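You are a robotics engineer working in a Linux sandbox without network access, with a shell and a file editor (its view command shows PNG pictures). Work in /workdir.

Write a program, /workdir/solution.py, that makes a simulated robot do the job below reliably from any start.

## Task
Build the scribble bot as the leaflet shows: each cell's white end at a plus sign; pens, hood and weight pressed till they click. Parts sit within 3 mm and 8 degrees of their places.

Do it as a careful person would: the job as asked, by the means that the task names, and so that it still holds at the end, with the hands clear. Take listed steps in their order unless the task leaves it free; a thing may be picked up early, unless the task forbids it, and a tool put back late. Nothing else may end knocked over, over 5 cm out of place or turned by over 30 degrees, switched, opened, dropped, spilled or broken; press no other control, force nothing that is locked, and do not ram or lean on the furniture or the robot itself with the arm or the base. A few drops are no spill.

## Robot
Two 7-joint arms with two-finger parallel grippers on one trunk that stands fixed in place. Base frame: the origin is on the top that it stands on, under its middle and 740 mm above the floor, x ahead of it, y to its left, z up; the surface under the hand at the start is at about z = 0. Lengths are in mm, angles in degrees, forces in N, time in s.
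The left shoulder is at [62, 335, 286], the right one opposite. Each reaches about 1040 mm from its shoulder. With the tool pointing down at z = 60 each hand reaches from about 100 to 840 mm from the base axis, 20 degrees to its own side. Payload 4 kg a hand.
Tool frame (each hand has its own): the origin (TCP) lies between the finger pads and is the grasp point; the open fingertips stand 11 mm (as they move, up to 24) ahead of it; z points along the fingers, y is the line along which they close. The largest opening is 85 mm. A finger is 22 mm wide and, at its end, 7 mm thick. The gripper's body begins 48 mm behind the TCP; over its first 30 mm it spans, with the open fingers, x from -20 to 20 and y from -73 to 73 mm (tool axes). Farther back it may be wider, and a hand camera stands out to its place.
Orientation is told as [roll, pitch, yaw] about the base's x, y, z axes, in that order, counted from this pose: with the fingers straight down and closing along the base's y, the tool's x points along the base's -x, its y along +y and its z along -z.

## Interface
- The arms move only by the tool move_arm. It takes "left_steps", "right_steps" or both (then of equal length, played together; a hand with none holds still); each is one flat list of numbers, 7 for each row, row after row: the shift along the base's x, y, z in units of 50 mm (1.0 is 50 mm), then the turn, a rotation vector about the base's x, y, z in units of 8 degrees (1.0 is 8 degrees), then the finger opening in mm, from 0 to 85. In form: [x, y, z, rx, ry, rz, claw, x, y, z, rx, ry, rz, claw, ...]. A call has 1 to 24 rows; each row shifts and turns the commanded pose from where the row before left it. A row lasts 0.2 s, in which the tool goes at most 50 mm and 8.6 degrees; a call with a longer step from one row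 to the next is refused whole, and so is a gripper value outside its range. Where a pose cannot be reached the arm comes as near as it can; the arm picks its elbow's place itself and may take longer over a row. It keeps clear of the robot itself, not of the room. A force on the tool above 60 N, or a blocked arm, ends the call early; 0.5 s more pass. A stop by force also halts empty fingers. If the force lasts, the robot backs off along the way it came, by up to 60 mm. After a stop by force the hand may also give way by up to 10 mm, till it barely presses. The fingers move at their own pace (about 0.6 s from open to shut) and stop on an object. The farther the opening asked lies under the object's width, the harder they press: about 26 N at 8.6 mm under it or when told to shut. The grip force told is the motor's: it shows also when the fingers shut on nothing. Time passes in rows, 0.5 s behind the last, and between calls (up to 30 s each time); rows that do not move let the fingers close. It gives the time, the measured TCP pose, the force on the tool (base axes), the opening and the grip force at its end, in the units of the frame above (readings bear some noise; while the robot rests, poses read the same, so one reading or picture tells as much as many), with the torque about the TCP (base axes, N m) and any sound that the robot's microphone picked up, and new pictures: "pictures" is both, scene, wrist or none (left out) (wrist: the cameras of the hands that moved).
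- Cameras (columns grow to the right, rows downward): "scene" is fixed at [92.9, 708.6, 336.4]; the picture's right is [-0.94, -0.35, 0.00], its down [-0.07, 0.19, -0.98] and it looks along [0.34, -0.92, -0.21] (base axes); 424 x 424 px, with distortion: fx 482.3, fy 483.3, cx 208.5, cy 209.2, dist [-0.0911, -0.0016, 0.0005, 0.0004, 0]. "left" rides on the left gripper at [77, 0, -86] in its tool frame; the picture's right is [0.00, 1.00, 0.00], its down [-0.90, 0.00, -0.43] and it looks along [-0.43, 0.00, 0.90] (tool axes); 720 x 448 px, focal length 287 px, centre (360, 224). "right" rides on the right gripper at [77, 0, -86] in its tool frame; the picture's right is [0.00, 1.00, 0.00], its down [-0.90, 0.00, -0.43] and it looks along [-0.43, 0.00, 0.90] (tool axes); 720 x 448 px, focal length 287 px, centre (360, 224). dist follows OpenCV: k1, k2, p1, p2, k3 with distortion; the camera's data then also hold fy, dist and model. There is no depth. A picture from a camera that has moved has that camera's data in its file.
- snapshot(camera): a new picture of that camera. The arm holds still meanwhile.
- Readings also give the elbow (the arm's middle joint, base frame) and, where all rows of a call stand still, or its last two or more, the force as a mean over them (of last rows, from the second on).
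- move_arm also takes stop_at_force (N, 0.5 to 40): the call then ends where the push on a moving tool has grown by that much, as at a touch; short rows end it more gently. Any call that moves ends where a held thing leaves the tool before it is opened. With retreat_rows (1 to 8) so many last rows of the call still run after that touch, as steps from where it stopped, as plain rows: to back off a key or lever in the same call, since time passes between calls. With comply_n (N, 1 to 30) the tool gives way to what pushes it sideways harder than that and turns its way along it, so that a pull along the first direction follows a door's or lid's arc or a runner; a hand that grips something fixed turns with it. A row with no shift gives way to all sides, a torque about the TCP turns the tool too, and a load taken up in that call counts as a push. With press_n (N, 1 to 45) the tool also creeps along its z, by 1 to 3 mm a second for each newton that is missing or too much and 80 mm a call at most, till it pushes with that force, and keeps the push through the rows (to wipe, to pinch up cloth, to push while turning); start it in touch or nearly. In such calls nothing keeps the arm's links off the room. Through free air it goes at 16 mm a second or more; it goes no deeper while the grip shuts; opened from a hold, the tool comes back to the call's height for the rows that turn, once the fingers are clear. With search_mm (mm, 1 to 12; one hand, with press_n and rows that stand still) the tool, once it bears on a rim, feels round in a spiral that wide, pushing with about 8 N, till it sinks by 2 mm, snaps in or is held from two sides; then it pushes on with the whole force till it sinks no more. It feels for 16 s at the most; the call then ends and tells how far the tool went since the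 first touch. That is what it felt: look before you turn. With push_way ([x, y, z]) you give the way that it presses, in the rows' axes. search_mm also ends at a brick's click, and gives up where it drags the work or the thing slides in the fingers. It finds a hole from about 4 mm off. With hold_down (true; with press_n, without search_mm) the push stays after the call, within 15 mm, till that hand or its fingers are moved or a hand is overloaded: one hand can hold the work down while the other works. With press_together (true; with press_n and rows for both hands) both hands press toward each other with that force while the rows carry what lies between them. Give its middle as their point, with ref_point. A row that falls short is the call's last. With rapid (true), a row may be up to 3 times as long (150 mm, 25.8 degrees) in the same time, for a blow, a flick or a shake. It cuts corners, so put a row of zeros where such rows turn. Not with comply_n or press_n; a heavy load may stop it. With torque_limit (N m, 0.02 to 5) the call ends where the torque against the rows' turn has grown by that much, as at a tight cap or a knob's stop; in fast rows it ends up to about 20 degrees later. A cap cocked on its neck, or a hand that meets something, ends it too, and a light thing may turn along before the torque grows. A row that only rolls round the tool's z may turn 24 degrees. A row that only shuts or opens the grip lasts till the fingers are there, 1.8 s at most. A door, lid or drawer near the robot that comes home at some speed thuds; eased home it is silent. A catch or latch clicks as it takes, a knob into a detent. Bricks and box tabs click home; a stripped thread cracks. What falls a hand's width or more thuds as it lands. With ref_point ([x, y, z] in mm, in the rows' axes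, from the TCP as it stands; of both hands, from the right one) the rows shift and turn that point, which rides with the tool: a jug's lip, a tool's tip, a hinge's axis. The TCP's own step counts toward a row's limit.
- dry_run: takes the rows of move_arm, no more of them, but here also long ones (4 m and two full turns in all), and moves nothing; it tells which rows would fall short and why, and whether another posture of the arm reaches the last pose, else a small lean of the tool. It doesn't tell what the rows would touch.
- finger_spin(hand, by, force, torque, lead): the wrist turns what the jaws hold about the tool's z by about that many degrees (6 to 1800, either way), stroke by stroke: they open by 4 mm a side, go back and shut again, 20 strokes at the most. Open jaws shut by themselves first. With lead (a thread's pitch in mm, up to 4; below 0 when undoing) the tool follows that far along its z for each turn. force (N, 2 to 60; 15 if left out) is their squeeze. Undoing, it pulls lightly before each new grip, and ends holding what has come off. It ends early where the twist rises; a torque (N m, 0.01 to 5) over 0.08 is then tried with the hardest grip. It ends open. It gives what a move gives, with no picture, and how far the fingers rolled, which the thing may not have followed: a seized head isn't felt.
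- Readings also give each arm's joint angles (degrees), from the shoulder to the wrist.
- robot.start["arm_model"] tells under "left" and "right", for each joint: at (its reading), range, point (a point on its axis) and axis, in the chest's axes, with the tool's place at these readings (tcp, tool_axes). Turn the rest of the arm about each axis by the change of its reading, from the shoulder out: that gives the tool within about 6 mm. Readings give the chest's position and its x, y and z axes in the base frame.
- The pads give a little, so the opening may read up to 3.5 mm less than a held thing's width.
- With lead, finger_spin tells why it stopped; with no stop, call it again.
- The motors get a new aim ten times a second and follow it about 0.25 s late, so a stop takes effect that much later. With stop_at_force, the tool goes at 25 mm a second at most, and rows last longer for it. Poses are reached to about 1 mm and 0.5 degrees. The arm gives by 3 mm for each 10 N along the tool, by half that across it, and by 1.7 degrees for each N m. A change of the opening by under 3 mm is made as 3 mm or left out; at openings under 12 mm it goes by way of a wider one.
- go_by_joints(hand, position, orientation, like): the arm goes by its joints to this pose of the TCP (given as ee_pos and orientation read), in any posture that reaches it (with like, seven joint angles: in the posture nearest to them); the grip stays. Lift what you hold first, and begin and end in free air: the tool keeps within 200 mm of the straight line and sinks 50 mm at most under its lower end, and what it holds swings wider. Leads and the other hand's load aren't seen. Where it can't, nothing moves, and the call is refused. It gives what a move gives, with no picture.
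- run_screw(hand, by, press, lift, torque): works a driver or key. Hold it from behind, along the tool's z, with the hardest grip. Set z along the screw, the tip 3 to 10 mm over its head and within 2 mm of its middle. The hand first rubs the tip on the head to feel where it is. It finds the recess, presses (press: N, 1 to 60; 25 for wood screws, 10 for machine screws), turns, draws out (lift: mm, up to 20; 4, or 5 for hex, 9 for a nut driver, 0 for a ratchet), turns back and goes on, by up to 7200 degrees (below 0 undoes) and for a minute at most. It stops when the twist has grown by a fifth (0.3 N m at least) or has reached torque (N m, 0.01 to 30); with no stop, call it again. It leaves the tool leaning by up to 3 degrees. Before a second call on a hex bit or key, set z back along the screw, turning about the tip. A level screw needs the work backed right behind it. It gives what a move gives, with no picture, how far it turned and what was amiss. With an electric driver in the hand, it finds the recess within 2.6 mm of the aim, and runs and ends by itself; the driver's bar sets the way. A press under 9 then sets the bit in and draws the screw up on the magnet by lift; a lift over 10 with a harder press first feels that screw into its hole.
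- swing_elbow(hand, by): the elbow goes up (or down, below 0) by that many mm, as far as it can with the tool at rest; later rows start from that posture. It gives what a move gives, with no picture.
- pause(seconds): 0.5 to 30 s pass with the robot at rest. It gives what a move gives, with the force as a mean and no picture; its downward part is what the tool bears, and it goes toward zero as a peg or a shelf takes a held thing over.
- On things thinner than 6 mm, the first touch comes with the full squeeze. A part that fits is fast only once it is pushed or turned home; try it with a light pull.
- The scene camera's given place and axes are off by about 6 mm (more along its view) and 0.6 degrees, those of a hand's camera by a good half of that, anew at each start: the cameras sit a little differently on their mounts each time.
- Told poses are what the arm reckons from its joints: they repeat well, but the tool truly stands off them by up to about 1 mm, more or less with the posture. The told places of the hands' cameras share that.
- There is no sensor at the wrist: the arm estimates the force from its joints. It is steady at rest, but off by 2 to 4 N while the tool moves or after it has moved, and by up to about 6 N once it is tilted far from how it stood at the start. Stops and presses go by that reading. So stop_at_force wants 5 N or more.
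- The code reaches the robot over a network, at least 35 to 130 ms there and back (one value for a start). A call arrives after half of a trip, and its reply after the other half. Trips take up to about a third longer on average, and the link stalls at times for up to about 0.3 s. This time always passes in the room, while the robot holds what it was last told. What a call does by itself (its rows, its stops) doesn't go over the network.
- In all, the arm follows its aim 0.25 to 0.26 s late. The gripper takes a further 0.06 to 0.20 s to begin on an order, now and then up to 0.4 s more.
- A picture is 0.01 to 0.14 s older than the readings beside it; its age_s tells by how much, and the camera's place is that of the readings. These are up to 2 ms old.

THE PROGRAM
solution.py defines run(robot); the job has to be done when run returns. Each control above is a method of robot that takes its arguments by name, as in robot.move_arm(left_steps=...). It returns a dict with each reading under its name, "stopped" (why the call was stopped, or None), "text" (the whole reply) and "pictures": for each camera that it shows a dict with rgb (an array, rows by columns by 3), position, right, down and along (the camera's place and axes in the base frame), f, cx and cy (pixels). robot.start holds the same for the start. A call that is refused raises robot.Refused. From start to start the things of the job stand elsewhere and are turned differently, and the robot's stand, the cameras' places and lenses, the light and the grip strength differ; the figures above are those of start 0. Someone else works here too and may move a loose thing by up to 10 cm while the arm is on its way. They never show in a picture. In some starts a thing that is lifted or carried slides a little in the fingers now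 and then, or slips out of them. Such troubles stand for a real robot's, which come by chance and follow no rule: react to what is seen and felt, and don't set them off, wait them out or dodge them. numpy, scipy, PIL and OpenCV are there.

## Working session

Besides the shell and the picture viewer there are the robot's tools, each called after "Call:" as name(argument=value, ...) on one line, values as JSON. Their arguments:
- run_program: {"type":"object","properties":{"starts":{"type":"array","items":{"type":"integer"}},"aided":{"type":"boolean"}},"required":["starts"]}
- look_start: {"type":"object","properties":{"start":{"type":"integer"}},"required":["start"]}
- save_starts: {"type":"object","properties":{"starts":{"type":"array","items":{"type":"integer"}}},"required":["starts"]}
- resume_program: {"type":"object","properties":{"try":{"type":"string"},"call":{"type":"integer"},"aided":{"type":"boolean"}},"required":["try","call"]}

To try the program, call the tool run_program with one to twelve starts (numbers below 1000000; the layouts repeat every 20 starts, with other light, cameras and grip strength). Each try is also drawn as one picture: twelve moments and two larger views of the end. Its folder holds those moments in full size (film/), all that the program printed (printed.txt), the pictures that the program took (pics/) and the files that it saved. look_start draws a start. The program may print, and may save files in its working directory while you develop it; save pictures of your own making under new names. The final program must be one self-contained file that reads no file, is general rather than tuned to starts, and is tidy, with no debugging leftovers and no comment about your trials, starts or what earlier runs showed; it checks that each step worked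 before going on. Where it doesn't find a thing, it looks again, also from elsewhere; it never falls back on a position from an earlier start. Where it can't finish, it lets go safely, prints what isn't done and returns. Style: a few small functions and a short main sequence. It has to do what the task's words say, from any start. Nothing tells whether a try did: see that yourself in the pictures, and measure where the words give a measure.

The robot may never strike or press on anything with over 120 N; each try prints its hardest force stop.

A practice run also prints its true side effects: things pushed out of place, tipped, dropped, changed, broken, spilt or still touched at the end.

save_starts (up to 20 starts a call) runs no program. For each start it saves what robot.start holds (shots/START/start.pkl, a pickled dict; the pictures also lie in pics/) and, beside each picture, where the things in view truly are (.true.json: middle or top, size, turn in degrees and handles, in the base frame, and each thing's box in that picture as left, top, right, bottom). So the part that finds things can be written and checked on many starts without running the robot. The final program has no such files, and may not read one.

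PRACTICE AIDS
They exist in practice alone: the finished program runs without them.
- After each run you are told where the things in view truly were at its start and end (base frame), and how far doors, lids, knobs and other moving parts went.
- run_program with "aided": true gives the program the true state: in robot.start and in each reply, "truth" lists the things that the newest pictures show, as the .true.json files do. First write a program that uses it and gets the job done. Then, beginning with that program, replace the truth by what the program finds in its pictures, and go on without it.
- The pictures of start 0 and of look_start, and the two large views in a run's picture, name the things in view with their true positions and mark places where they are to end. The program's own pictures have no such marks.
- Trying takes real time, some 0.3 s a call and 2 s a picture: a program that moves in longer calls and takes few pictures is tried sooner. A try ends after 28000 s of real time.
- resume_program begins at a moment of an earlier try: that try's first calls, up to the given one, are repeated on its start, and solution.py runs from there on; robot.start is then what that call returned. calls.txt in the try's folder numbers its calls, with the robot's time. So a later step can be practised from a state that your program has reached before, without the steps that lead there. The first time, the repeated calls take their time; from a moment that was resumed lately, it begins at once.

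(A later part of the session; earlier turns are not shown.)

View /workdir/v/a.png

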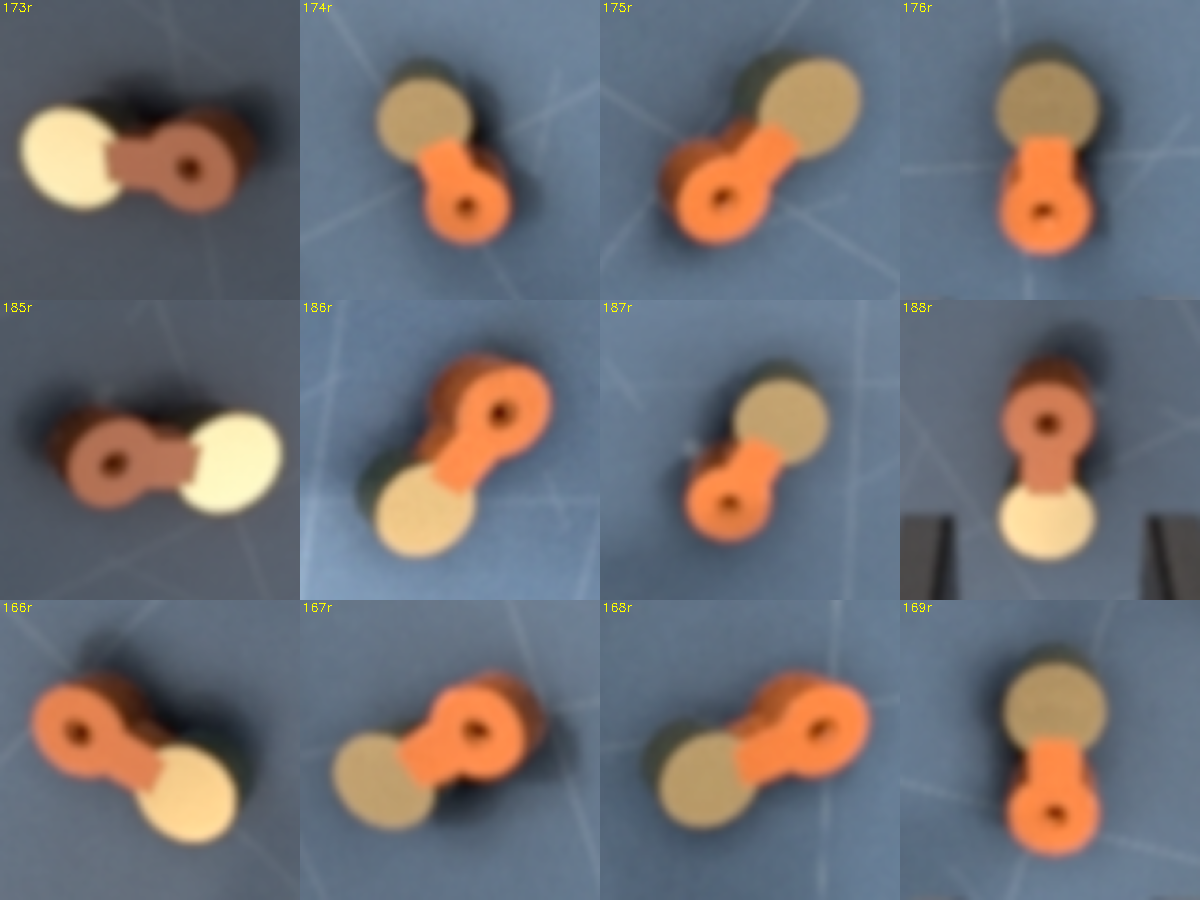

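```bash
cd /workdir; wc -l src/*; cat src/a_head.py src/b_shapes.py
```

```text
   93 src/a_head.py
  174 src/b_shapes.py
   86 src/c_view.py
  138 src/d_fit.py
  159 src/e_hand.py
  215 src/f_bench.py
  120 src/g_plan.py
  207 src/h_steps.py
  109 src/z_debug.py
 1301 total
"""Builds the scribble bot: cells, motor, hood, pens and weight, in the leaflet's order.

Parts are found by colour and measured by fitting their shapes to the hand cameras' pictures.
Lengths are in mm, angles in degrees, forces in N; poses are in the robot's base frame.
"""
import re
from collections import namedtuple
from copy import copy
from functools import lru_cache
from itertools import islice, product
from operator import itemgetter

import cv2
import numpy as np
from scipy.optimize import least_squares
from scipy.spatial.transform import Rotation

UP = np.array([0., 0., 1.])


class Trouble(Exception):
    """A step did not work."""


# ---------------------------------------------------------------- geometry

def unit(v):
    return v / (np.linalg.norm(v, axis=-1, keepdims=True) + 1e-9)


def turn(vector):
    """Rotation matrix of a rotation vector in degrees."""
    return cv2.Rodrigues(np.radians(np.asarray(vector, float)))[0]


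def heading(v):
    return np.degrees(np.arctan2(v[1], v[0]))


def turn_between(a, b):
    """The rotation vector in degrees that takes axes a to axes b."""
    return Rotation.from_matrix(b @ a.T).as_rotvec(degrees=True)


def angle(a, b):
    return np.degrees(np.arccos(np.clip(unit(a) @ unit(b), -1, 1)))


def twist(a, b, axis):
    """The turn about an axis that takes direction a nearest to direction b."""
    return np.degrees(np.arctan2(np.cross(a, b) @ axis, a @ b - (a @ axis) * (b @ axis)))


def swing(a, b):
    """The shortest rotation that takes direction a to direction b."""
    return turn(unit(np.cross(a, b) + [1e-7, 0, 0]) * angle(a, b))


class Pose(namedtuple('Pose', 'p R')):
    """A frame: its origin and its axes as columns."""

    def __call__(self, points):
        return np.asarray(points, float) @ self.R.T + self.p

    def __matmul__(self, other):
        return Pose(self(other.p), self.R @ other.R)

    def inverse(self):
        return Pose(-self.p @ self.R, self.R.T)

    def moved(self, shift, rotation=(0, 0, 0)):
        return Pose(self.p + shift, turn(rotation) @ self.R)

    def spun(self, degrees):
        return Pose(self.p, self.R @ turn(UP * degrees))

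    def at_height(self, z):
        return Pose(np.r_[self.p[:2], z], self.R)

    @property
    def axis(self):
        return self.R[:, 2]


def level(x, y, z=0, yaw=0):
    return Pose(np.array([x, y, z], float), turn(UP * yaw))


def pointing_down(position, yaw, lean=0):
    """A tool pose with the fingers down, leant about the line along which they close."""
    return Pose(np.asarray(position, float), turn(UP * yaw) @ turn([0, 180 + lean, 0]))


# ---------------------------------------------------------------- shapes

Drum = namedtuple('Drum', 'radius low high colour x y', defaults=(None, 0, 0))  # along z; a rim if it has no height
Shape = namedtuple('Shape', 'drums corners', defaults=((),))


def circle(radius, spacing):
    """Unit vectors round the z axis, about so far apart on that radius."""
    angles = np.linspace(0, 2 * np.pi, int(2 * np.pi * radius / spacing) + 4, endpoint=False)
    return np.c_[np.cos(angles), np.sin(angles), 0 * angles]


def disc(x, y, radius, z, spacing=3):
    return circle(radius, spacing) * radius + [x, y, z]


def slab(x, y, half_x, half_y, z):
    return np.array([(x + a * half_x, y + b * half_y, z) for a, b in ((-1, -1), (1, -1), (1, 1), (-1, 1))], float)


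def lines(corners, spacing):
    """Points along the sides of a polygon."""
    return np.vstack([np.linspace(a, b, int(np.linalg.norm(b - a) / spacing) + 1, endpoint=False)
                      for a, b in zip(corners, np.roll(corners, -1, 0))])


def cloud(low, high):
    """Points throughout a box."""
    return np.array(list(product(*(np.linspace(a, b, (b - a) // 12 + 2) for a, b in zip(low, high)))))


def middle(drum):
    return np.array([drum.x, drum.y, (drum.low + drum.high) / 2])


def hull(drum):
    return np.vstack([disc(drum.x, drum.y, drum.radius, z) for z in (drum.low, drum.high)])


def skin(shape):
    return np.vstack([hull(drum) for drum in shape.drums])


def lowest(shape, R):
    """How far a shape reaches under its origin when it is turned by R."""
    return -(skin(shape) @ R[2]).min()


def hidden(shape, points, eye):
    """Which points a shape's drums hide from an eye, all in the shape's frame."""
    ray, result = eye - points + 1e-6, np.zeros(len(points), bool)
    for drum in shape.drums:
        if drum.high > drum.low:
            ends = np.sort((np.array([[drum.low + 0.2], [drum.high - 0.2]]) - points[:, 2]) / ray[:, 2], axis=0)
            offset = points[:, :2] - [drum.x, drum.y]
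            nearest = -(offset * ray[:, :2]).sum(1) / (ray[:, :2] ** 2).sum(1)
            along = np.clip(nearest, np.maximum(ends[0], 0), ends[1])
            result |= (ends[1] > 0) & (np.hypot(*(offset + along[:, None] * ray[:, :2]).T) < drum.radius - 0.1)
    return result


def outline(shape, eye, spacing=2):
    """Points on the edges of a shape that an eye in its frame sees, and the edges' directions."""
    if not shape.drums:
        points = lines(shape.corners, 15)
        directions = np.roll(points, -1, 0) - points
        return points + directions / 2, unit(directions)
    pieces = []
    for drum in shape.drums:
        ring, foot = circle(drum.radius, spacing), np.array([drum.x, drum.y, 0])
        pieces += [(foot + ring * drum.radius + UP * z, np.cross(UP, ring)) for z in {drum.low, drum.high}]
        toward = (eye - foot) * [1, 1, 0]
        spread = np.degrees(np.arccos(min(1, drum.radius / np.linalg.norm(toward))))
        heights = np.arange(drum.low + spacing / 2, drum.high, spacing)[:, None] * UP
        pieces += [(foot + turn(UP * side) @ unit(toward) * drum.radius + heights, 0 * heights + UP)
                   for side in (-spread, spread)]
    points, directions = map(np.vstack, zip(*pieces))
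    seen = ~hidden(shape, points, eye)
    return points[seen], directions[seen]


def fingertips(opening):
    """How far the fingertips stand ahead of the TCP."""
    return np.sqrt(57.5 ** 2 - (37 - (85.4 - opening) / 2) ** 2) - 33


@lru_cache
def gripper(opening):
    """Points on the fingers, the gripper's body, its camera and the wrist, in the tool frame."""
    tip, half, knuckle = fingertips(opening), opening / 2, 62 + 0.13 * opening
    fingers = [(0, 11, half + 7), (6, 11, half + 13), (26, 13.5, half + 13), (38, 13.5, half + 13), (45, 14, half + 30),
               (60, 20, half + 34), (77, 20, (half + 38 + knuckle) / 2), (95, 20, knuckle), (110, 20, knuckle)]
    slabs = [slab(0, side * (half + outer) / 2, wide, (outer - half) / 2, tip - back)
             for back, wide, outer in fingers for side in (-1, 1)]
    boxes = [cloud((-20, -40, -80), (20, 40, -48)), cloud((45, -22, -110), (95, 22, -75)),
             cloud((95, -22, -110), (105, 22, -100)), cloud((-60, -25, -110), (-20, 25, -85))]
    wrist = [disc(0, 0, 46, z, 12) for z in (*range(-80, -200, -15), *range(-200, -330, -40))]
    return np.vstack([lines(corners, 6) for corners in slabs] + boxes + wrist)


# ---------------------------------------------------------------- the kit

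CELL = Shape([Drum(7, -24.7, 11, 'teal'), Drum(7, 11, 24.7, 'white')])
MOTOR = Shape([Drum(13.8, -18.7, 18.7, 'steel'), Drum(5, 18.7, 20.7), Drum(1.1, 20.7, 33.2), Drum(4, -24.3, -18.7)])
HOOD = Shape([Drum(20.3, -16.5, 16.5, 'black'), Drum(18.3, -16.5, -16.5),
              *[Drum(5.5, 16.5, 16.5)] * 3])  # the hole counts thrice, as it tells the ends apart
WEIGHT = Shape([Drum(6.7, -6, 6, 'orange', -9), Drum(7.4, -6, 6, 'brass', 9), Drum(4, -6, 2, 'orange', -0.5),
                Drum(1.5, -6, -6, x=-9)])
PENS = {colour: Shape([Drum(6.6, 15.7, 44.7, colour), Drum(8, 12, 15.7), Drum(6, -33, 12), Drum(1, -45, -33)])
        for colour in ('green', 'blue', 'red')}

# The deck and the board share their origin, which lies on the table; x points away from the robot.
SOCKETS = {'green': (0, -62), 'blue': (48, 48.5), 'red': (-48, 48.5)}
CUP, BAYS, BAY_Y = (0, -22), (16, -16), 32.2
DECK = Shape([Drum(radius, 73.5, 73.5, None, *place) for place in SOCKETS.values() for radius in (5.9, 9.5)]
             + [Drum(radius, 83.5, 83.5, None, *CUP) for radius in (13.9, 17.3)])
BOARD = Shape([], slab(0, 0, 150, 320, 12))
LEAFLET = Shape([], np.array([(0, -210, 2), (148, -210, 265), (148, 210, 265), (0, 210, 2)], float))
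GROUNDS = (0, 12, 62.5)  # the tops of the table, the board and the deck's plate

# What the hand has to keep clear of, as the tops of convex blocks.
DECK_BLOCKS = ([np.vstack([disc(*place, 14, 62.5) for place in SOCKETS.values()]), disc(*CUP, 20.5, 83.5)]
               + [disc(*place, 9.5, 73.5) for place in SOCKETS.values()]
               + [slab(x, BAY_Y + y, 11, 7, 74) for x in BAYS for y in (-22.5, 22.5)])
BOARD_BLOCKS = ([BOARD.corners, slab(55, 210, 16, 76, 54), disc(55, -160, 20, 25)]
                + [slab(x, y, 2.5, 12, 15) for x in (-62.5, -47.5) for y in (160, 255)]
                + [disc(290, y, 108, 78) for y in (-410, 410)]  # the shirts
                + [slab(0, -650, 600, 110, 1000), slab(490, 0, 100, 900, 1000)])  # the walls, with room for an elbow
LEAFLET_BLOCKS = [slab(100 + x / 2, 0, 100 - x / 2, 210, 1.8 * x + 3) for x in range(148)]
ROBOT_BLOCKS = [disc(0, 0, 70, 500), disc(60, 330, 50, 330), disc(60, -330, 50, 330)]

# A hold: the point between the pads, the width there, how far the fingertips pass that point,
# and the line along which they close (None: any line across the part's axis).
Hold = namedtuple('Hold', 'point width depth line', defaults=(None,))


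class Part:
    """A part of the kit, and what is known of it."""

    def __init__(self, name, shape, holds, tilts, rests, seat, entry, lean=25, straddle=None):
        self.name, self.shape, self.holds = name, shape, holds
        self.tilts = tilts  # how it may be found: turns about its x
        self.rests = rests  # those in which it may be set down
        self.seat, self.entry = seat, entry  # its place on the deck, and how far it sinks to get there
        self.lean = lean  # how far the tool may lean as it seats it
        self.straddle = straddle  # if it has to click: the opening of the fingers that press on it
        self.round = all(drum.x == 0 for drum in shape.drums)
        self.pose, self.seated, self.clicked = None, False, False
        self.misses = []  # tool poses in which the fingers failed to take it

    def missed(self, tool):
        return sum(np.linalg.norm(np.r_[(tool.p - miss.p) * 2, turn_between(miss.R, tool.R)]) < 40 for miss in self.misses)

    def done(self):
        return self.seated and (self.clicked or self.straddle is None)


def kit(plus_ends):
    """The parts in the leaflet's order. plus_ends tells for each bay which way along y its plus sign lies."""
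    cell_holds = [Hold((0, 0, 0), 14, 4.5), Hold((0, 0, 0), 49.5, 4.5, (0, 0, 1))]
    motor_holds = [Hold((0, 0, 10), 27.6, 8), Hold((0, 0, -2.8), 41, -6.5, (0, 0, 1))]
    hood_holds = [Hold((0, 0, 4), 40.6, 10), Hold((0, 0, 0), 33, -6, (0, 0, 1))]
    weight_holds = [Hold((-9, 0, 0), 13.5, 4.5, (0, 1, 0)), *(Hold((0.3, 0, 0), 31.5, 4.5, (1, y, 0)) for y in (0, 0.35, -0.35))]
    pen_holds = [Hold((0, 0, 32), 13.5, 11), Hold((0, 0, -3), 12, 4.5), Hold((0, 0, -22), 12, 4.5)]
    return [
        *(Part('cell', CELL, cell_holds, (0, 90, 180), (90,), level(x, BAY_Y, 69).moved(0, (-90 * end, 0, 0)), 14, lean=9)
          for x, end in zip(BAYS, plus_ends)),
        Part('motor', MOTOR, motor_holds, (0, 25, 90), (0, 90), level(*CUP, 86.8), 21),
        Part('hood', HOOD, hood_holds, (0, 25, 90, 155, 180), (0, 90), level(*CUP, 92.5), 44, straddle=16),
        *(Part(colour + ' pen', PENS[colour], pen_holds, (0, 90), (90,), level(*place, 59), 60, lean=50, straddle=0)
          for colour, place in SOCKETS.items()),
        Part('weight', WEIGHT, weight_holds, (0, 90, 180, 270), (0, 90, 270), level(CUP[0], CUP[1] - 9, 118, -90), 8, straddle=0)]
```

```bash
cd /workdir; cat src/c_view.py src/d_fit.py
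```

```text
# ---------------------------------------------------------------- pictures

# Ranges of log(red / green), log(blue / green) and log brightness, counted from the board's blue.
COLOURS = {
    'board': ((-0.08, 0.08), (-0.08, 0.06), (-1, 1)), 'yellow': ((0.3, 0.6), (-1.7, -0.85), (-1, 2)),
    'teal': ((-0.8, -0.17), (-0.3, -0.15), (-1, 2)), 'white': ((0.2, 0.31), (-0.32, -0.2), (0.3, 2)),
    'steel': ((0.17, 0.27), (-0.27, -0.16), (-0.1, 2)), 'black': ((0.19, 0.3), (-0.26, -0.15), (-3, -0.3)),
    'orange': ((0.66, 1.2), (-1.3, -0.55), (-1, 2)), 'brass': ((0.28, 0.46), (-0.8, -0.55), (-1, 2)),
    'green': ((-0.7, -0.22), (-1, -0.52), (-1, 2)), 'blue': ((-0.45, 0.08), (0.2, 0.6), (-1, 2)),
    'red': ((0.8, 1.7), (-0.45, -0.12), (-1, 2))}


def sample(image, pixels):
    """An image's values at pixel positions of any shape; zero outside it."""
    flat = np.asarray(pixels, np.float32).reshape(-1, 2)
    padded = np.resize(flat, (len(flat) // 500 + 1, 500, 2))
    values = cv2.remap(image, padded, None, cv2.INTER_LINEAR).reshape(-1, *image.shape[2:])
    return values[:len(flat)].reshape(np.shape(pixels)[:-1] + image.shape[2:])


def blurred(image, sigma):
    return cv2.GaussianBlur(image.astype(np.float32), (0, 0), sigma)


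class View:
    """A picture of a hand's camera, with the hand's pose and the things that may stand in the way."""

    def __init__(self, hand, picture):
        self.hand, self.tool, self.width, self.screens = hand, hand.pose, min(hand.width, 85), []
        self.focal, self.centre = picture['f'], np.array([picture['cx'], picture['cy']])
        self.rgb = blurred(picture['rgb'], 0.6)
        red, green, blue = np.log(self.rgb + 4).transpose(2, 0, 1)
        self.tones = np.dstack([red - green, blue - green, (red + green + blue) / 3])
        dx, dy = (cv2.Sobel(np.log(self.rgb + 15), -1, *order, scale=1 / 8) for order in ((1, 0), (0, 1)))
        energy = (dx ** 2 + dy ** 2).sum(2, keepdims=True)
        self.faint = np.sqrt(0.03 ** 2 + 4 * np.median(energy))  # the contrast of a barely visible edge
        doubled = np.dstack([(dx ** 2 - dy ** 2).sum(2), 2 * (dx * dy).sum(2)])  # cosine and sine of twice its angle
        self.grain = blurred(doubled / (energy + self.faint ** 2), 0.8)

    def camera(self):
        lens = self.hand.lens
        return self.tool @ self.hand.mount @ Pose(lens[:3], turn(lens[3:6]))

    def project(self, points):
        seen = self.camera().inverse()(points)
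        return seen[..., :2] / np.maximum(seen[..., 2:], 1) * self.focal * (1 + self.hand.lens[6] / 100) + self.centre

    def shows(self, points):
        """Which points are in the picture and not behind the fingers or other things."""
        eye, local = self.hand.mount.p, self.tool.inverse()(points)
        share = np.minimum(1, (fingertips(self.width) - eye[2]) / np.maximum(local[:, 2] - eye[2], 1e-3))
        passing = eye + share[:, None] * (local - eye)
        shown = (passing[:, 0] > 13) | ((abs(passing[:, 1]) < self.width / 2 + 2) & (passing[:, 0] > -45))
        for shape, pose in self.screens:
            shown &= ~hidden(shape, pose.inverse()(points), pose.inverse()(self.camera().p))
        return shown & (abs(self.project(points) - self.centre) < self.centre - 4).all(1)

    def likeness(self, colour, pixels):
        """How much some pixels have a colour, 0 to 1."""
        tones = sample(self.tones, pixels) - self.hand.board_tone
        excess = (tones - np.clip(tones, *np.transpose(COLOURS[colour]))) / [0.05, 0.05, 0.25]
        return np.exp(-(excess ** 2).sum(-1))

    def trace(self, shape, pose):
        """The visible edges of a shape: points in its frame, their pixels and the normals there."""
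        points, directions = outline(shape, pose.inverse()(self.camera().p))
        shown = self.shows(pose(points))
        pixels, ahead = self.project(pose([points[shown], (points + 0.1 * directions)[shown]]))
        return points[shown], pixels, unit(ahead - pixels)[:, ::-1] * [1, -1]

    def edges(self, shape, pose, reach):
        """Where the picture has an edge near each point of a shape's outline, and how distinct it is."""
        points, pixels, normals = self.trace(shape, pose)
        offsets = np.arange(-reach - 0.75, reach + 0.8, 0.25)
        across = pixels[:, None] + offsets[:, None] * normals[:, None]
        profile = np.mean([sample(self.rgb, across + k * normals[:, None, ::-1] * [1, -1]) for k in (-1, 0, 1)], 0)
        slope = np.linalg.norm(profile[:, 4:] - profile[:, :-4], axis=2)
        before, here, after = slope[:, :-2], slope[:, 1:-1], slope[:, 2:]
        contrast = here / (profile[:, 3:-3].mean(2) + 15)
        clarity = contrast ** 2 / (contrast ** 2 + self.faint ** 2) * (here >= np.maximum(before, after))
        best = np.arange(len(points)), np.argmax(clarity * contrast ** 0.3 * np.exp(-(offsets[3:-3] / reach) ** 2), 1)
        between = ((before - after) / (before - 2 * here + after - 1e-6))[best] / 8
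        found = pixels + (offsets[3:-3][best[1]] + np.clip(between, -0.2, 0.2))[:, None] * normals
        return self, points, found, normals, clarity[best]


# ---------------------------------------------------------------- fitting shapes to pictures

LOOSE = (3, 3, 3, 10, 10, 10)  # how far a fit may shift and turn a guess


def grid(reach, step, ball=False):
    """Shifts that fill a level disc, or a ball."""
    line = np.arange(-(reach // step), reach // step + 1.) * step
    shifts = np.array(list(product(line, line, line if ball else [0])))
    return shifts[np.linalg.norm(shifts, axis=1) <= reach]


def match(shape, pose, views, shifts=np.zeros((1, 3))):
    """How well the pictures show a shape's edges and colours at a pose, for each of some shifts of it."""
    def shifted(view, points):
        pixels = view.project(points)
        return pixels + np.tensordot(shifts, view.project(points + np.eye(3)[:, None]) - pixels, 1)

    edges, colours = [np.zeros((len(shifts), 20))], [np.zeros((len(shifts), 1))]
    for view in views:
        points, _, normals = view.trace(shape, pose)
        doubled = np.c_[normals[:, 0] ** 2 - normals[:, 1] ** 2, 2 * normals.prod(1)]
        edges.append(np.einsum('snk,nk->sn', sample(view.grain, shifted(view, pose(points))), doubled))
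        for drum in shape.drums:
            if drum.colour:
                core = pose([(drum.x, drum.y, z) for z in np.linspace(drum.low, drum.high, 7)[1::2]])
                colours.append(view.likeness(drum.colour, shifted(view, core[view.shows(core)])))
    return np.hstack(edges).mean(1) + 0.4 * np.hstack(colours).mean(1)


def search(shape, poses, views, shifts):
    """Each pose at its best shift, the best matching first."""
    scores = [match(shape, pose, views, shifts) for pose in poses]
    order = np.argsort([-score.max() for score in scores])
    return [poses[i].moved(shifts[scores[i].argmax()]) for i in order]


def solve(edges, pose, prior, spread, hand=None):
    """The pose that best meets some edges and lies within a spread (shift, turn) of a prior one.

    With a hand, its camera's calibration is adjusted too.
    """
    def misfit(x):
        if hand:
            hand.lens = x[6:]
        trial = prior.moved(x[:3], x[3:6])
        errors = [((view.project(trial(points)) - found) * normals).sum(1) for view, points, found, normals, _ in edges]
        return np.concatenate([np.arctan(error) * weight for error, weight in zip(errors, weights)] + [x / spread])

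    weights = [edge[4] * 12 / np.sqrt(len(edge[4]) + 20) for edge in edges]
    start = np.r_[pose.p - prior.p, turn_between(prior.R, pose.R)]
    if hand:
        start, spread = np.r_[start, hand.lens], np.r_[spread, 5, 5, 6, 0.5, 0.5, 0.5, 0.6]
    step = least_squares(lambda x: misfit(start + x), 0 * start, max_nfev=8, ftol=1e-3, x_scale=10).x
    misfit(start + step)
    return prior.moved((start + step)[:3], (start + step)[3:6])


def fit(shape, prior, views, spread, reaches=(3, 2, 1.5), hand=None):
    """Settles a shape on the edges near a pose."""
    pose = prior
    for reach in reaches:
        pose = solve([view.edges(shape, pose, reach) for view in views], pose, prior, spread, hand)
    return pose


def ground_map(colour, views, points, leaflet=None):
    """How much the pictures agree that each point of a grid has a colour. The leaflet's prints don't count."""
    flat, total, count = points.reshape(-1, 3), np.zeros(points.size // 3), 0.3
    for view in views:
        shown = view.shows(flat)
        if leaflet:
            eye, local = leaflet.inverse()(view.camera().p), leaflet.inverse()(flat)
            normal = np.cross(*np.diff(LEAFLET.corners[:3], axis=0))
            hit = eye + (local - eye) * (eye @ normal / ((eye - local) @ normal))[:, None]
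            shown &= ~((abs(hit[:, 1]) < 215) & (hit[:, 2] > -5) & (hit[:, 2] < eye[2]))
        total, count = total + view.likeness(colour, view.project(flat)) * shown, count + shown
    return (total / count).reshape(points.shape[:-1])


def peaks(strength, points, count, apart=25):
    """The points at the highest peaks of a map."""
    for _ in range(count):
        if strength.max() > 0.06:
            place = points[np.unravel_index(strength.argmax(), strength.shape)]
            strength = strength * (np.linalg.norm((points - place)[..., :2], axis=-1) > apart)
            yield place


def placings(part, place, attitudes):
    """Poses with a part's coloured patch at a place, for each (yaw, pitch, tilt) that doesn't look like another."""
    marks = np.array([[drum.x, drum.y, drum.high] for drum in part.shape.drums])
    turns = Rotation.from_euler('ZYX', list(attitudes), degrees=True).as_matrix()
    distinct = {tuple(np.round(marks @ R.T, 1).ravel() + 0): R for R in turns}.values()
    return [Pose(place - R @ middle(part.shape.drums[0]), R) for R in distinct]


def resting(part, place, relief, views):
    """Guesses for a part that stands or lies as it usually does, or where it is expected."""
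    near = relief.heights(place + grid(30, 5))
    attitudes = ((yaw, 0, tilt) for tilt in part.tilts for yaw in range(0, 360, 45 if tilt % 90 else 15))
    poses = [pose.at_height(ground + lowest(part.shape, pose.R)) for pose in placings(part, place, attitudes)
             for ground in GROUNDS if (abs(near - ground) < 1).any()]
    poses += [part.pose] if part.pose and np.linalg.norm((part.pose.p - place)[:2]) < 30 else []
    return search(part.shape, poses, views, grid(14, 2))


def askew(part, place, relief, views):
    """Guesses for a part that leans on something."""
    points = place + grid(27, 3, ball=True)
    colour = ground_map(part.shape.drums[0].colour, views, points)
    attitudes = (product(range(0, 360, 15), [0], range(0, 181, 15)) if part.round
                 else product(range(0, 360, 30), (-40, -20, 0, 20, 40), range(0, 360, 45)))
    poses = placings(part, points[colour >= 0.8 * colour.max()].mean(0), attitudes)
    poses = [pose for pose in poses if pose.p[2] > lowest(part.shape, pose.R) - 10]
    rough = [fit(part.shape, pose, views, LOOSE) for pose in search(part.shape, poses, views, grid(7, 2, ball=True))[:6]]
    return search(part.shape, rough, views, grid(6, 1.5, ball=True))


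def at_rest(part, pose):
    """A fitted pose, levelled and set on the ground where it nearly is so."""
    ups = [turn([tilt, 0, 0])[2] for tilt in part.tilts if tilt % 90 == 0]
    if part.round:
        ups = [turn(UP * (heading(pose.R[2]) - 90)) @ up for up in ups]
    up = pose.R @ max(ups, key=lambda up: up @ pose.R[2])
    R = swing(up, UP) @ pose.R if angle(up, UP) < 6 else pose.R
    height = min((ground + lowest(part.shape, R) for ground in GROUNDS), key=lambda z: abs(z - pose.p[2]))
    return Pose(pose.p, R).at_height(height if abs(height - pose.p[2]) < 4 else pose.p[2])


def recognise(part, place, relief, views, guesses):
    """The best match and pose for a part whose coloured patch was seen at a place."""
    views = sorted(views, key=lambda v: np.linalg.norm(v.camera().p - place) + 1e3 * ~v.shows(place[None])[0])[:3]
    fits = [fit(part.shape, pose, views, LOOSE) for pose in guesses(part, place, relief, views)[:6]]
    scores = [match(part.shape, pose, views)[0] + 0.005 * pose.axis[2] for pose in fits]
    return (max(scores), at_rest(part, fits[np.argmax(scores)])) if fits else (0, None)
```

```bash
cd /workdir; cat src/e_hand.py src/f_bench.py
```

```text
# ---------------------------------------------------------------- the hands

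UPPER_ARM, FOREARM, WRIST_TO_TCP = 420.8, 314.4, 309.5
TRAVEL_HEIGHT = 260


def between(start, end, step=45, laps=0):
    """The poses of a straight move, one for each row. It may take a lap more or less round the vertical."""
    shift, yaw = end.p - start.p, twist(start.R[:, 1], end.R[:, 1], UP)
    lean, yaw = turn_between(start.R, turn(-UP * yaw) @ end.R), yaw + 360 * laps
    count = int(max(np.linalg.norm(shift) / step, (abs(yaw) + np.linalg.norm(lean)) / 8)) + 1
    return [start.moved(share * shift, share * lean).moved(0, UP * share * yaw) for share in np.linspace(0, 1, count + 1)]


def footprint(tool):
    """Where the wrist and the camera stand over the table."""
    return tool([[0, 0, -WRIST_TO_TCP], [77, 0, -86]])[:, :2]


class Hand:
    """One arm: its readings, its commanded pose and its camera's calibration."""

    def __init__(self, robot, side, sounds):
        self.robot, self.side, self.sounds, start = robot, side, sounds, robot.start
        self.sign = 1 if side == 'left' else -1
        self.shoulder = np.add(start['chest position'], start['arm_model'][side]['point'][1])
        self.parking = np.array([430, 400 * self.sign, 380])
        self.barred = []  # poses that proved out of reach
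        self.read(start)
        self.aim, self.opening = self.pose, min(self.width, 85)
        self.mount = self.pose.inverse() @ camera_pose(start['pictures'][side])
        self.lens = np.zeros(7)  # corrections to the camera's place, turn and focal length
        self.board_tone = np.array([-0.18, 0.14, 4.3])  # the board's blue as this camera sees it

    def read(self, reply):
        angles = Rotation.from_euler('xyz', reply[self.side + '_orientation'], degrees=True)
        self.pose = Pose(np.array(reply[self.side + '_ee_pos']), angles.as_matrix() @ turn([0, 180, 0]))
        self.width, self.elbow = reply[self.side + '_grip_width'], np.array(reply[self.side + '_elbow'])

    def call(self, control, **arguments):
        """Uses a control of the robot, and notes its readings and the sounds of catches."""
        reply = getattr(self.robot, control)(**arguments)
        self.sounds += re.findall('snap|click|pop', ' '.join(re.findall('heard:.*', reply['text'])))
        if control not in ('snapshot', 'dry_run'):
            self.read(reply)
        return reply

    def posture(self, pose):
        """The joint angles that reach a pose with the elbow up, or None if they are near a limit."""
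        reach = pose([0, 0, -WRIST_TO_TCP]) - self.shoulder
        length = np.linalg.norm(reach)
        if not 250 < length < 715 or reach[0] < -0.2 * abs(reach[1]) or np.hypot(*reach[:2]) < 120:
            return None
        across = unit(np.cross(UP, reach))
        lift = np.arccos((UPPER_ARM ** 2 + length ** 2 - FOREARM ** 2) / (2 * UPPER_ARM * length))
        upper = turn(-across * np.degrees(lift)) @ unit(reach)
        fore = unit(reach - UPPER_ARM * upper)
        bend = unit(np.cross(fore, pose.axis))
        joints = [-self.sign * heading(reach), twist(UP, upper, across), 0, angle(upper, fore),
                  self.sign * twist(across, bend, fore), angle(fore, pose.axis),
                  self.sign * twist(-bend, pose.R[:, 1], pose.axis)]
        bent = abs(joints[4]) < 100 and joints[5] > 20 or abs(joints[4]) < 12 and joints[5] > 5
        return joints if bent and joints[5] < 113 and abs(joints[6]) < 166 else None

    def follows(self, way, roll=7):
        """Tells whether the joints can go along some poses. Asked to roll its forearm fast, the arm swings its elbow."""
        postures = [self.posture(pose) for pose in way]
        return all(postures) and (abs(np.diff(postures, axis=0)) < [45, 45, 45, 45, roll, 90, 90]).all()

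    def reaches(self, pose):
        """Tells whether the arm gets down to a pose, clear of the other arm in its parking place."""
        mirrored = pose([0, 0, -WRIST_TO_TCP])[:2] * [1, -1]
        return (np.hypot(*(mirrored - self.shoulder[:2])) > 135 and np.hypot(*(mirrored - self.parking[:2])) > 200
                and all(abs(footprint(pose) - footprint(other)).max() > 30 for other in self.barred)
                and self.follows([pose, pose.at_height(max(pose.p[2], TRAVEL_HEIGHT))], 35))

    def tuck_elbow(self):
        """Raises the elbow again if it has swung out to the side."""
        across = unit(np.cross(UP, self.pose([0, 0, -WRIST_TO_TCP]) - self.shoulder))
        if self.sign * (self.elbow - self.shoulder) @ across > 70:
            self.call('swing_elbow', hand=self.side, by=150)

    def steps(self, way):
        rows = [np.r_[(b.p - a.p) / 50, turn_between(a.R, b.R) / 8, self.opening] for a, b in zip(way, way[1:])]
        return {self.side + '_steps': np.round(rows, 5).ravel().tolist()}

    def move(self, pose=None, opening=None, step=45, laps=0, rows=1, **options):
        """Goes straight to a pose, or stands still for some rows. Tells whether it was unhindered."""
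        self.opening = self.opening if opening is None else min(opening, 85)
        way = between(self.aim, pose, step, laps) if pose else [self.aim] * (rows + 1)
        count = 24 if options else 5
        for first in range(0, len(way) - 1, count):
            if len(way) > 3 and not options:
                self.tuck_elbow()
            reply = self.call('move_arm', **self.steps(way[first:first + count + 1]), **options)
            short = 'out of reach' in reply['text']
            self.barred += way[-1:] if short and way[-1].p[2] < TRAVEL_HEIGHT else []
            done = not (short or reply['stopped'])
            if not done:
                break
        self.aim = pose or self.aim
        error = turn_between(self.aim.R, self.pose.R)
        trust = 1 if not done or np.linalg.norm(self.pose.p - self.aim.p) > 1.5 else 0.3
        self.aim = self.aim.moved(trust * (self.pose.p - self.aim.p), trust * error)
        return done

    def feel(self, pose, force=6):
        """Creeps to a pose and stops at a touch. Tells whether it got there."""
        return self.move(pose, step=5, stop_at_force=force)

    def press(self, force, **options):
        self.move(rows=4, press_n=force, push_way=[0, 0, -1], **options)

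    def rise(self, height=TRAVEL_HEIGHT):
        if self.pose.p[2] < height - 20:
            self.move(self.aim.at_height(height))

    def travel(self, pose):
        """Goes up and over to above a pose. Tells whether it can go straight down to it from there."""
        above = pose.at_height(max(pose.p[2], TRAVEL_HEIGHT))
        if not self.posture(above):
            return False
        self.rise()
        angles = Rotation.from_matrix(above.R @ turn([0, 180, 0])).as_euler('xyz', degrees=True)
        try:
            stopped = self.call('go_by_joints', hand=self.side, position=above.p.tolist(), orientation=angles.tolist(),
                                like=[float(joint) for joint in self.posture(above)])['stopped']
            self.aim = self.pose if stopped else above
            if stopped or 'fall short' not in self.call('dry_run', **self.steps(between(above, pose)))['text']:
                return not stopped
        except self.robot.Refused:
            pass
        self.barred.append(pose)
        return False

    def park(self):
        self.rise(self.parking[2])
        if not self.travel(pointing_down(self.parking, 150 * self.sign)):
            raise Trouble(f'the {self.side} hand did not get out of the way')

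    def look(self):
        self.call('pause', seconds=0.5)
        return View(self, self.call('snapshot', camera=self.side)['pictures'][self.side])


def camera_pose(picture):
    axes = np.array([picture['right'], picture['down'], picture['along']]).T
    return Pose(np.array(picture['position']), Rotation.from_matrix(axes).as_matrix())


def stations(hand, point, direction, height):
    """Tool poses at a height from which the camera sees a point, each with how ill it suits the direction."""
    for yaw, lean, ahead, aside in product(range(0, 360, 20), (0, 20, -20), (5, 15, 25), (0, 25, -25)):
        tool = pointing_down([0, 0, height], yaw, lean)
        eye, ray = tool(hand.mount.p), tool.R @ [-np.tan(np.radians(ahead)), np.tan(np.radians(aside)), 1]
        shift = point - eye - ray * (point - eye)[2] / ray[2]
        yield angle(ray, direction) + 0.2 * (abs(lean) + abs(aside) + abs(ahead - 15)), tool.moved(shift)


# ---------------------------------------------------------------- the bench

class Relief:
    """The heights of the things on the table, widened by each of four margins."""

    ORIGIN, MARGINS = np.array([150, 750]), (1, 3, 5, 8)

    def __init__(self, blocks):
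        self.plain = np.zeros((1500, 1000), np.float32)
        for block in sorted(blocks, key=lambda block: block[:, 2].max()):
            corners = cv2.convexHull(np.round(block[:, :2] + self.ORIGIN).astype(np.int32))
            cv2.fillConvexPoly(self.plain, corners, block[:, 2].max())
        kernels = (cv2.getStructuringElement(cv2.MORPH_ELLIPSE, (2 * margin + 1,) * 2) for margin in self.MARGINS)
        self.widened = np.dstack([cv2.dilate(self.plain, kernel) for kernel in kernels])

    def heights(self, points):
        return sample(self.plain, np.round(points[..., :2] + self.ORIGIN))

    def gaps(self, points):
        """For each margin, how far the points stay over the things."""
        return (points[:, 2:] - sample(self.widened, points[:, :2] + self.ORIGIN)).min(0)

    def cleared(self, tool, body, most):
        """A tool pose, raised clear of the things by so much at most, with a cost for how tight it is."""
        lifts = np.maximum(0, 1.2 - self.gaps(tool(body)))
        costs = np.where(lifts <= most, [45, 15, 5, 0] + 4 * lifts, np.inf)
        return costs.min(), tool.moved(UP * lifts[costs.argmin()])

    def room(self, points):
        """How far the bare board reaches round each point."""
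        distances = cv2.distanceTransform(np.uint8(abs(self.plain - GROUNDS[1]) < 0.5), cv2.DIST_L2, 5)
        return sample(distances, points[..., :2] + self.ORIGIN)


class Bench:
    """The hands, and where the deck, the board, the leaflet and the parts are."""

    def __init__(self, robot):
        self.sounds = []
        self.hands = [Hand(robot, side, self.sounds) for side in ('left', 'right')]
        self.busy = self.deck = self.board = self.leaflet = None
        self.parts = kit((1, -1))

    def relief(self, without=None):
        fixed = ((self.deck, DECK_BLOCKS), (self.board, BOARD_BLOCKS), (self.leaflet, LEAFLET_BLOCKS))
        loose = [part.pose(hull(drum)) for part in self.parts if part.pose and part is not without
                 for drum in part.shape.drums]
        return Relief(ROBOT_BLOCKS + loose + [pose(block) for pose, blocks in fixed for block in blocks])

    def screens(self, without=None):
        return [(part.shape, part.pose) for part in self.parts if part.seated and part is not without]

    def clicked(self):
        """Tells whether a catch was heard to take, and not to let go again."""
        return bool(self.sounds) and self.sounds[-1] != 'pop'

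    def bring(self, hand, pose):
        """Takes a hand to above a pose, with the other out of its way."""
        if self.busy not in (None, hand):
            self.busy.park()
        self.busy = hand
        return hand.travel(pose)

    def effort(self, hand, point):
        return np.linalg.norm(point - hand.shoulder) / 10 + 10 * (hand is not self.busy)

    def look_at(self, point, directions, heights=(100, 160), subject=None):
        """Pictures of a point, as nearly along each direction as a hand can get."""
        relief, body, views = self.relief(subject), gripper(85), []
        top = np.r_[point[:2], max(point[2], relief.heights(point) + 4)]
        for direction in directions:
            options = [(cost + self.effort(hand, point) + (height - heights[0]) / 4, hand, pose)
                       for hand, height in product(self.hands, heights)
                       for cost, pose in stations(hand, point, direction, height)]
            fit_ones = ((hand, pose) for _, hand, pose in sorted(options, key=lambda option: option[0])
                        if relief.gaps(pose(body))[-1] > 25 and hand.reaches(pose)
                        and (not subject or relief.gaps(np.linspace(top, pose(hand.mount.p), 30)[3:])[1] > 0))
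            for hand, pose in islice(fit_ones, 4):
                if self.bring(hand, pose) and hand.move(pose, opening=85):
                    views.append(hand.look())
                    break
        return views


def around(count, start=0, slant=0.55):
    """Downward directions from so many sides."""
    return [turn(UP * (start + 360 * k / count)) @ [slant, 0, -1] for k in range(count)]


# ---------------------------------------------------------------- finding things

# Matches: beyond doubt, enough to go by, worth a closer look, and enough for a part that is where it should be.
SURE, FOUND, LIKELY, CONFIRMED = 0.75, 0.6, 0.5, 0.45


def table_grid(frame, xs, ys, z):
    return frame(np.stack(np.meshgrid(np.arange(*xs, 4), np.arange(*ys, 4), [z]), -1)[:, :, 0])


def deck_in(view):
    """The deck's pose if a picture shows it: a yellow patch amid the board's blue."""
    points = table_grid(level(0, 0), (150, 600), (-450, 450), 62)
    strength = blurred(ground_map('yellow', [view], points), 5) * blurred(ground_map('board', [view], points), 20)
    for place in peaks(3 * strength, points, 2):
        poses = [level(*place[:2], yaw=yaw) for yaw in range(-24, 25, 4)]
        pose = fit(DECK, search(DECK, poses, [view], grid(32, 2))[0], [view], (5, 5, 6, 0.1, 0.1, 3))
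        if match(DECK, pose, [view])[0] > 0.55:
            return pose.at_height(0)


def find_deck(bench, start):
    """Looks for the deck in the first pictures, then from high over the table."""
    def views():
        yield from [View(hand, start['pictures'][hand.side]) for hand in bench.hands]
        for hand in bench.hands:
            hand.park()
        for y, hand in product((0, 150, 300), bench.hands):
            if bench.bring(hand, pointing_down([380, hand.sign * y, 380], 90 * hand.sign, 20)):
                yield hand.look()

    bench.deck = bench.board = next(filter(None, map(deck_in, views())), None)
    if not bench.deck:
        raise Trouble('the deck is not to be seen')
    bench.leaflet = bench.board @ level(170, 0)
    for hand in bench.hands[::-1]:
        hand.park()
    bench.busy = None


def calibrate(bench, hand):
    """Turns a hand over the deck to learn how its camera sits and sees colours. Gives the pictures."""
    views, deck = [], bench.deck
    for wrist, height in ((45, 150), (135, 235), (225, 150), (315, 235)):
        pose = pointing_down(deck.p + UP * height, heading(deck.p - hand.shoulder) + hand.sign * wrist)
        if not (hand.reaches(pose) and bench.bring(hand, pose) and hand.move(pose, opening=85)):
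            raise Trouble(f'the {hand.side} hand does not get over the deck')
        views.append(hand.look())
    guesses = [deck.spun(yaw).at_height(z) for yaw in (-2, 0, 2) for z in range(-24, 25, 3)]
    starts = [search(DECK, guesses, [view], grid(28, 1.2))[0] for view in views]
    edges = [view.edges(DECK, fit(DECK, pose, [view], (5, 5, 5, 0.2, 0.2, 3)), 1.5) for view, pose in zip(views, starts)]
    spread = (12, 12, 0.1, 0.4, 0.4, 3)
    deck = fit(DECK, solve(edges, deck, deck, spread, hand), views, spread, (2, 1.5), hand)
    if min(match(DECK, deck, [view])[0] for view in views) < 0.45:
        raise Trouble(f'the {hand.side} camera could not be calibrated')
    bench.deck = level(*deck.p[:2], yaw=heading(deck.R[:, 0]))
    points = bench.deck(grid(145, 5) + UP * GROUNDS[1])
    tones = np.vstack([sample(view.tones, view.project(points[view.shows(points)])) for view in views])
    hand.board_tone = np.median(tones[tones[:, 0] < tones[:, 1]], 0)
    return views


def plus_ends(bench, views):
    """For each bay, which way along the deck's y its red plus sign lies."""
    def redness(x, end):
        points = bench.deck(grid(2, 1) + [x, BAY_Y + 18 * end, GROUNDS[2]])
        return np.mean([sample(view.tones, view.project(points))[:, 0] for view in views])

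    return [1 if redness(x, 1) > redness(x, -1) else -1 for x in BAYS]


def survey(bench, attempt=0):
    """Pictures of the whole work area; each attempt takes them from another side."""
    places = [(x * side, y) for y, side in zip((-310, -105, 105, 310), (1, -1, 1, -1)) for x in (90, -110)]
    direction = around(1, 130 * attempt, 0.4 * bool(attempt))
    return [view for x, y in places for view in bench.look_at(bench.board([x, y, 12]), direction, (270,))]


def find_furniture(bench, views):
    bench.board = fit(BOARD, bench.deck, views, (2, 2, 0.01, 0.01, 0.01, 1), (6, 3, 2))
    shifts = np.array(list(product(range(-15, 16, 3), range(-120, 121, 3), [0])), float) @ bench.board.R.T
    poses = [bench.board @ level(178, 0, yaw=yaw) for yaw in range(-5, 6)]
    bench.leaflet = fit(LEAFLET, search(LEAFLET, poses, views, shifts)[0], views, (3, 3, 0.01, 0.01, 0.01, 1))


def spot(bench, part, views, guesses):
    """Where the pictures show a part: (match, pose) pairs, without the place of its twin."""
    patch, relief = part.shape.drums[0], bench.relief(part)
    layers = np.array([table_grid(bench.board, (-300, 240), (-460, 460), z) for z in (10, 30, 52, 75, 95, 118)])
    ground = relief.heights(layers[0])
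    props = cv2.dilate(ground * (ground < 125), np.ones((15, 15)))
    borne = (layers[..., 2] > ground - 4) & (layers[..., 2] < props + 55)
    colour = ground_map(patch.colour, views, layers, bench.leaflet) * borne
    strength = np.array([blurred(layer, patch.radius / 7) - blurred(layer, patch.radius / 2 + 2) for layer in colour])
    others = [other.pose.p for other in bench.parts if other.pose and other is not part]
    for place in peaks(strength, layers, 4):
        score, pose = recognise(part, place, relief, views, guesses)
        if pose and all(np.linalg.norm(pose.p - other) > 10 for other in others):
            if pose(middle(patch))[2] > relief.heights(pose(middle(patch))) - 6:
                yield score, pose


def update(bench, part, views, least):
    """Sets a part's pose from some pictures. Tells whether they show it. Where it is expected, less will do."""
    found = list(spot(bench, part, views, resting))
    if not any(score > SURE for score, _ in found):
        found += [(score - 0.1, pose) for score, pose in spot(bench, part, views, askew)]
    found = [(score + 0.1 * bool(part.pose and np.linalg.norm(pose.p - part.pose.p) < 15), pose) for score, pose in found]
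    score, pose = max(found, key=itemgetter(0), default=(0, None))
    part.pose = pose if score > least else None
    return score > least


def locate(bench, part, attempt):
    """Measures a part from close by. If it isn't where it was, the table is searched for it."""
    for again in range(attempt, attempt + 7):
        if part.pose:
            place = part.pose.p
            views = bench.look_at(place, around(3, 40 * again), subject=part)
            if update(bench, part, views, FOUND) and np.linalg.norm(part.pose.p - place) < 30:
                return
        else:
            update(bench, part, survey(bench, again), LIKELY)
    raise Trouble(f'the {part.name} is not to be found')
```

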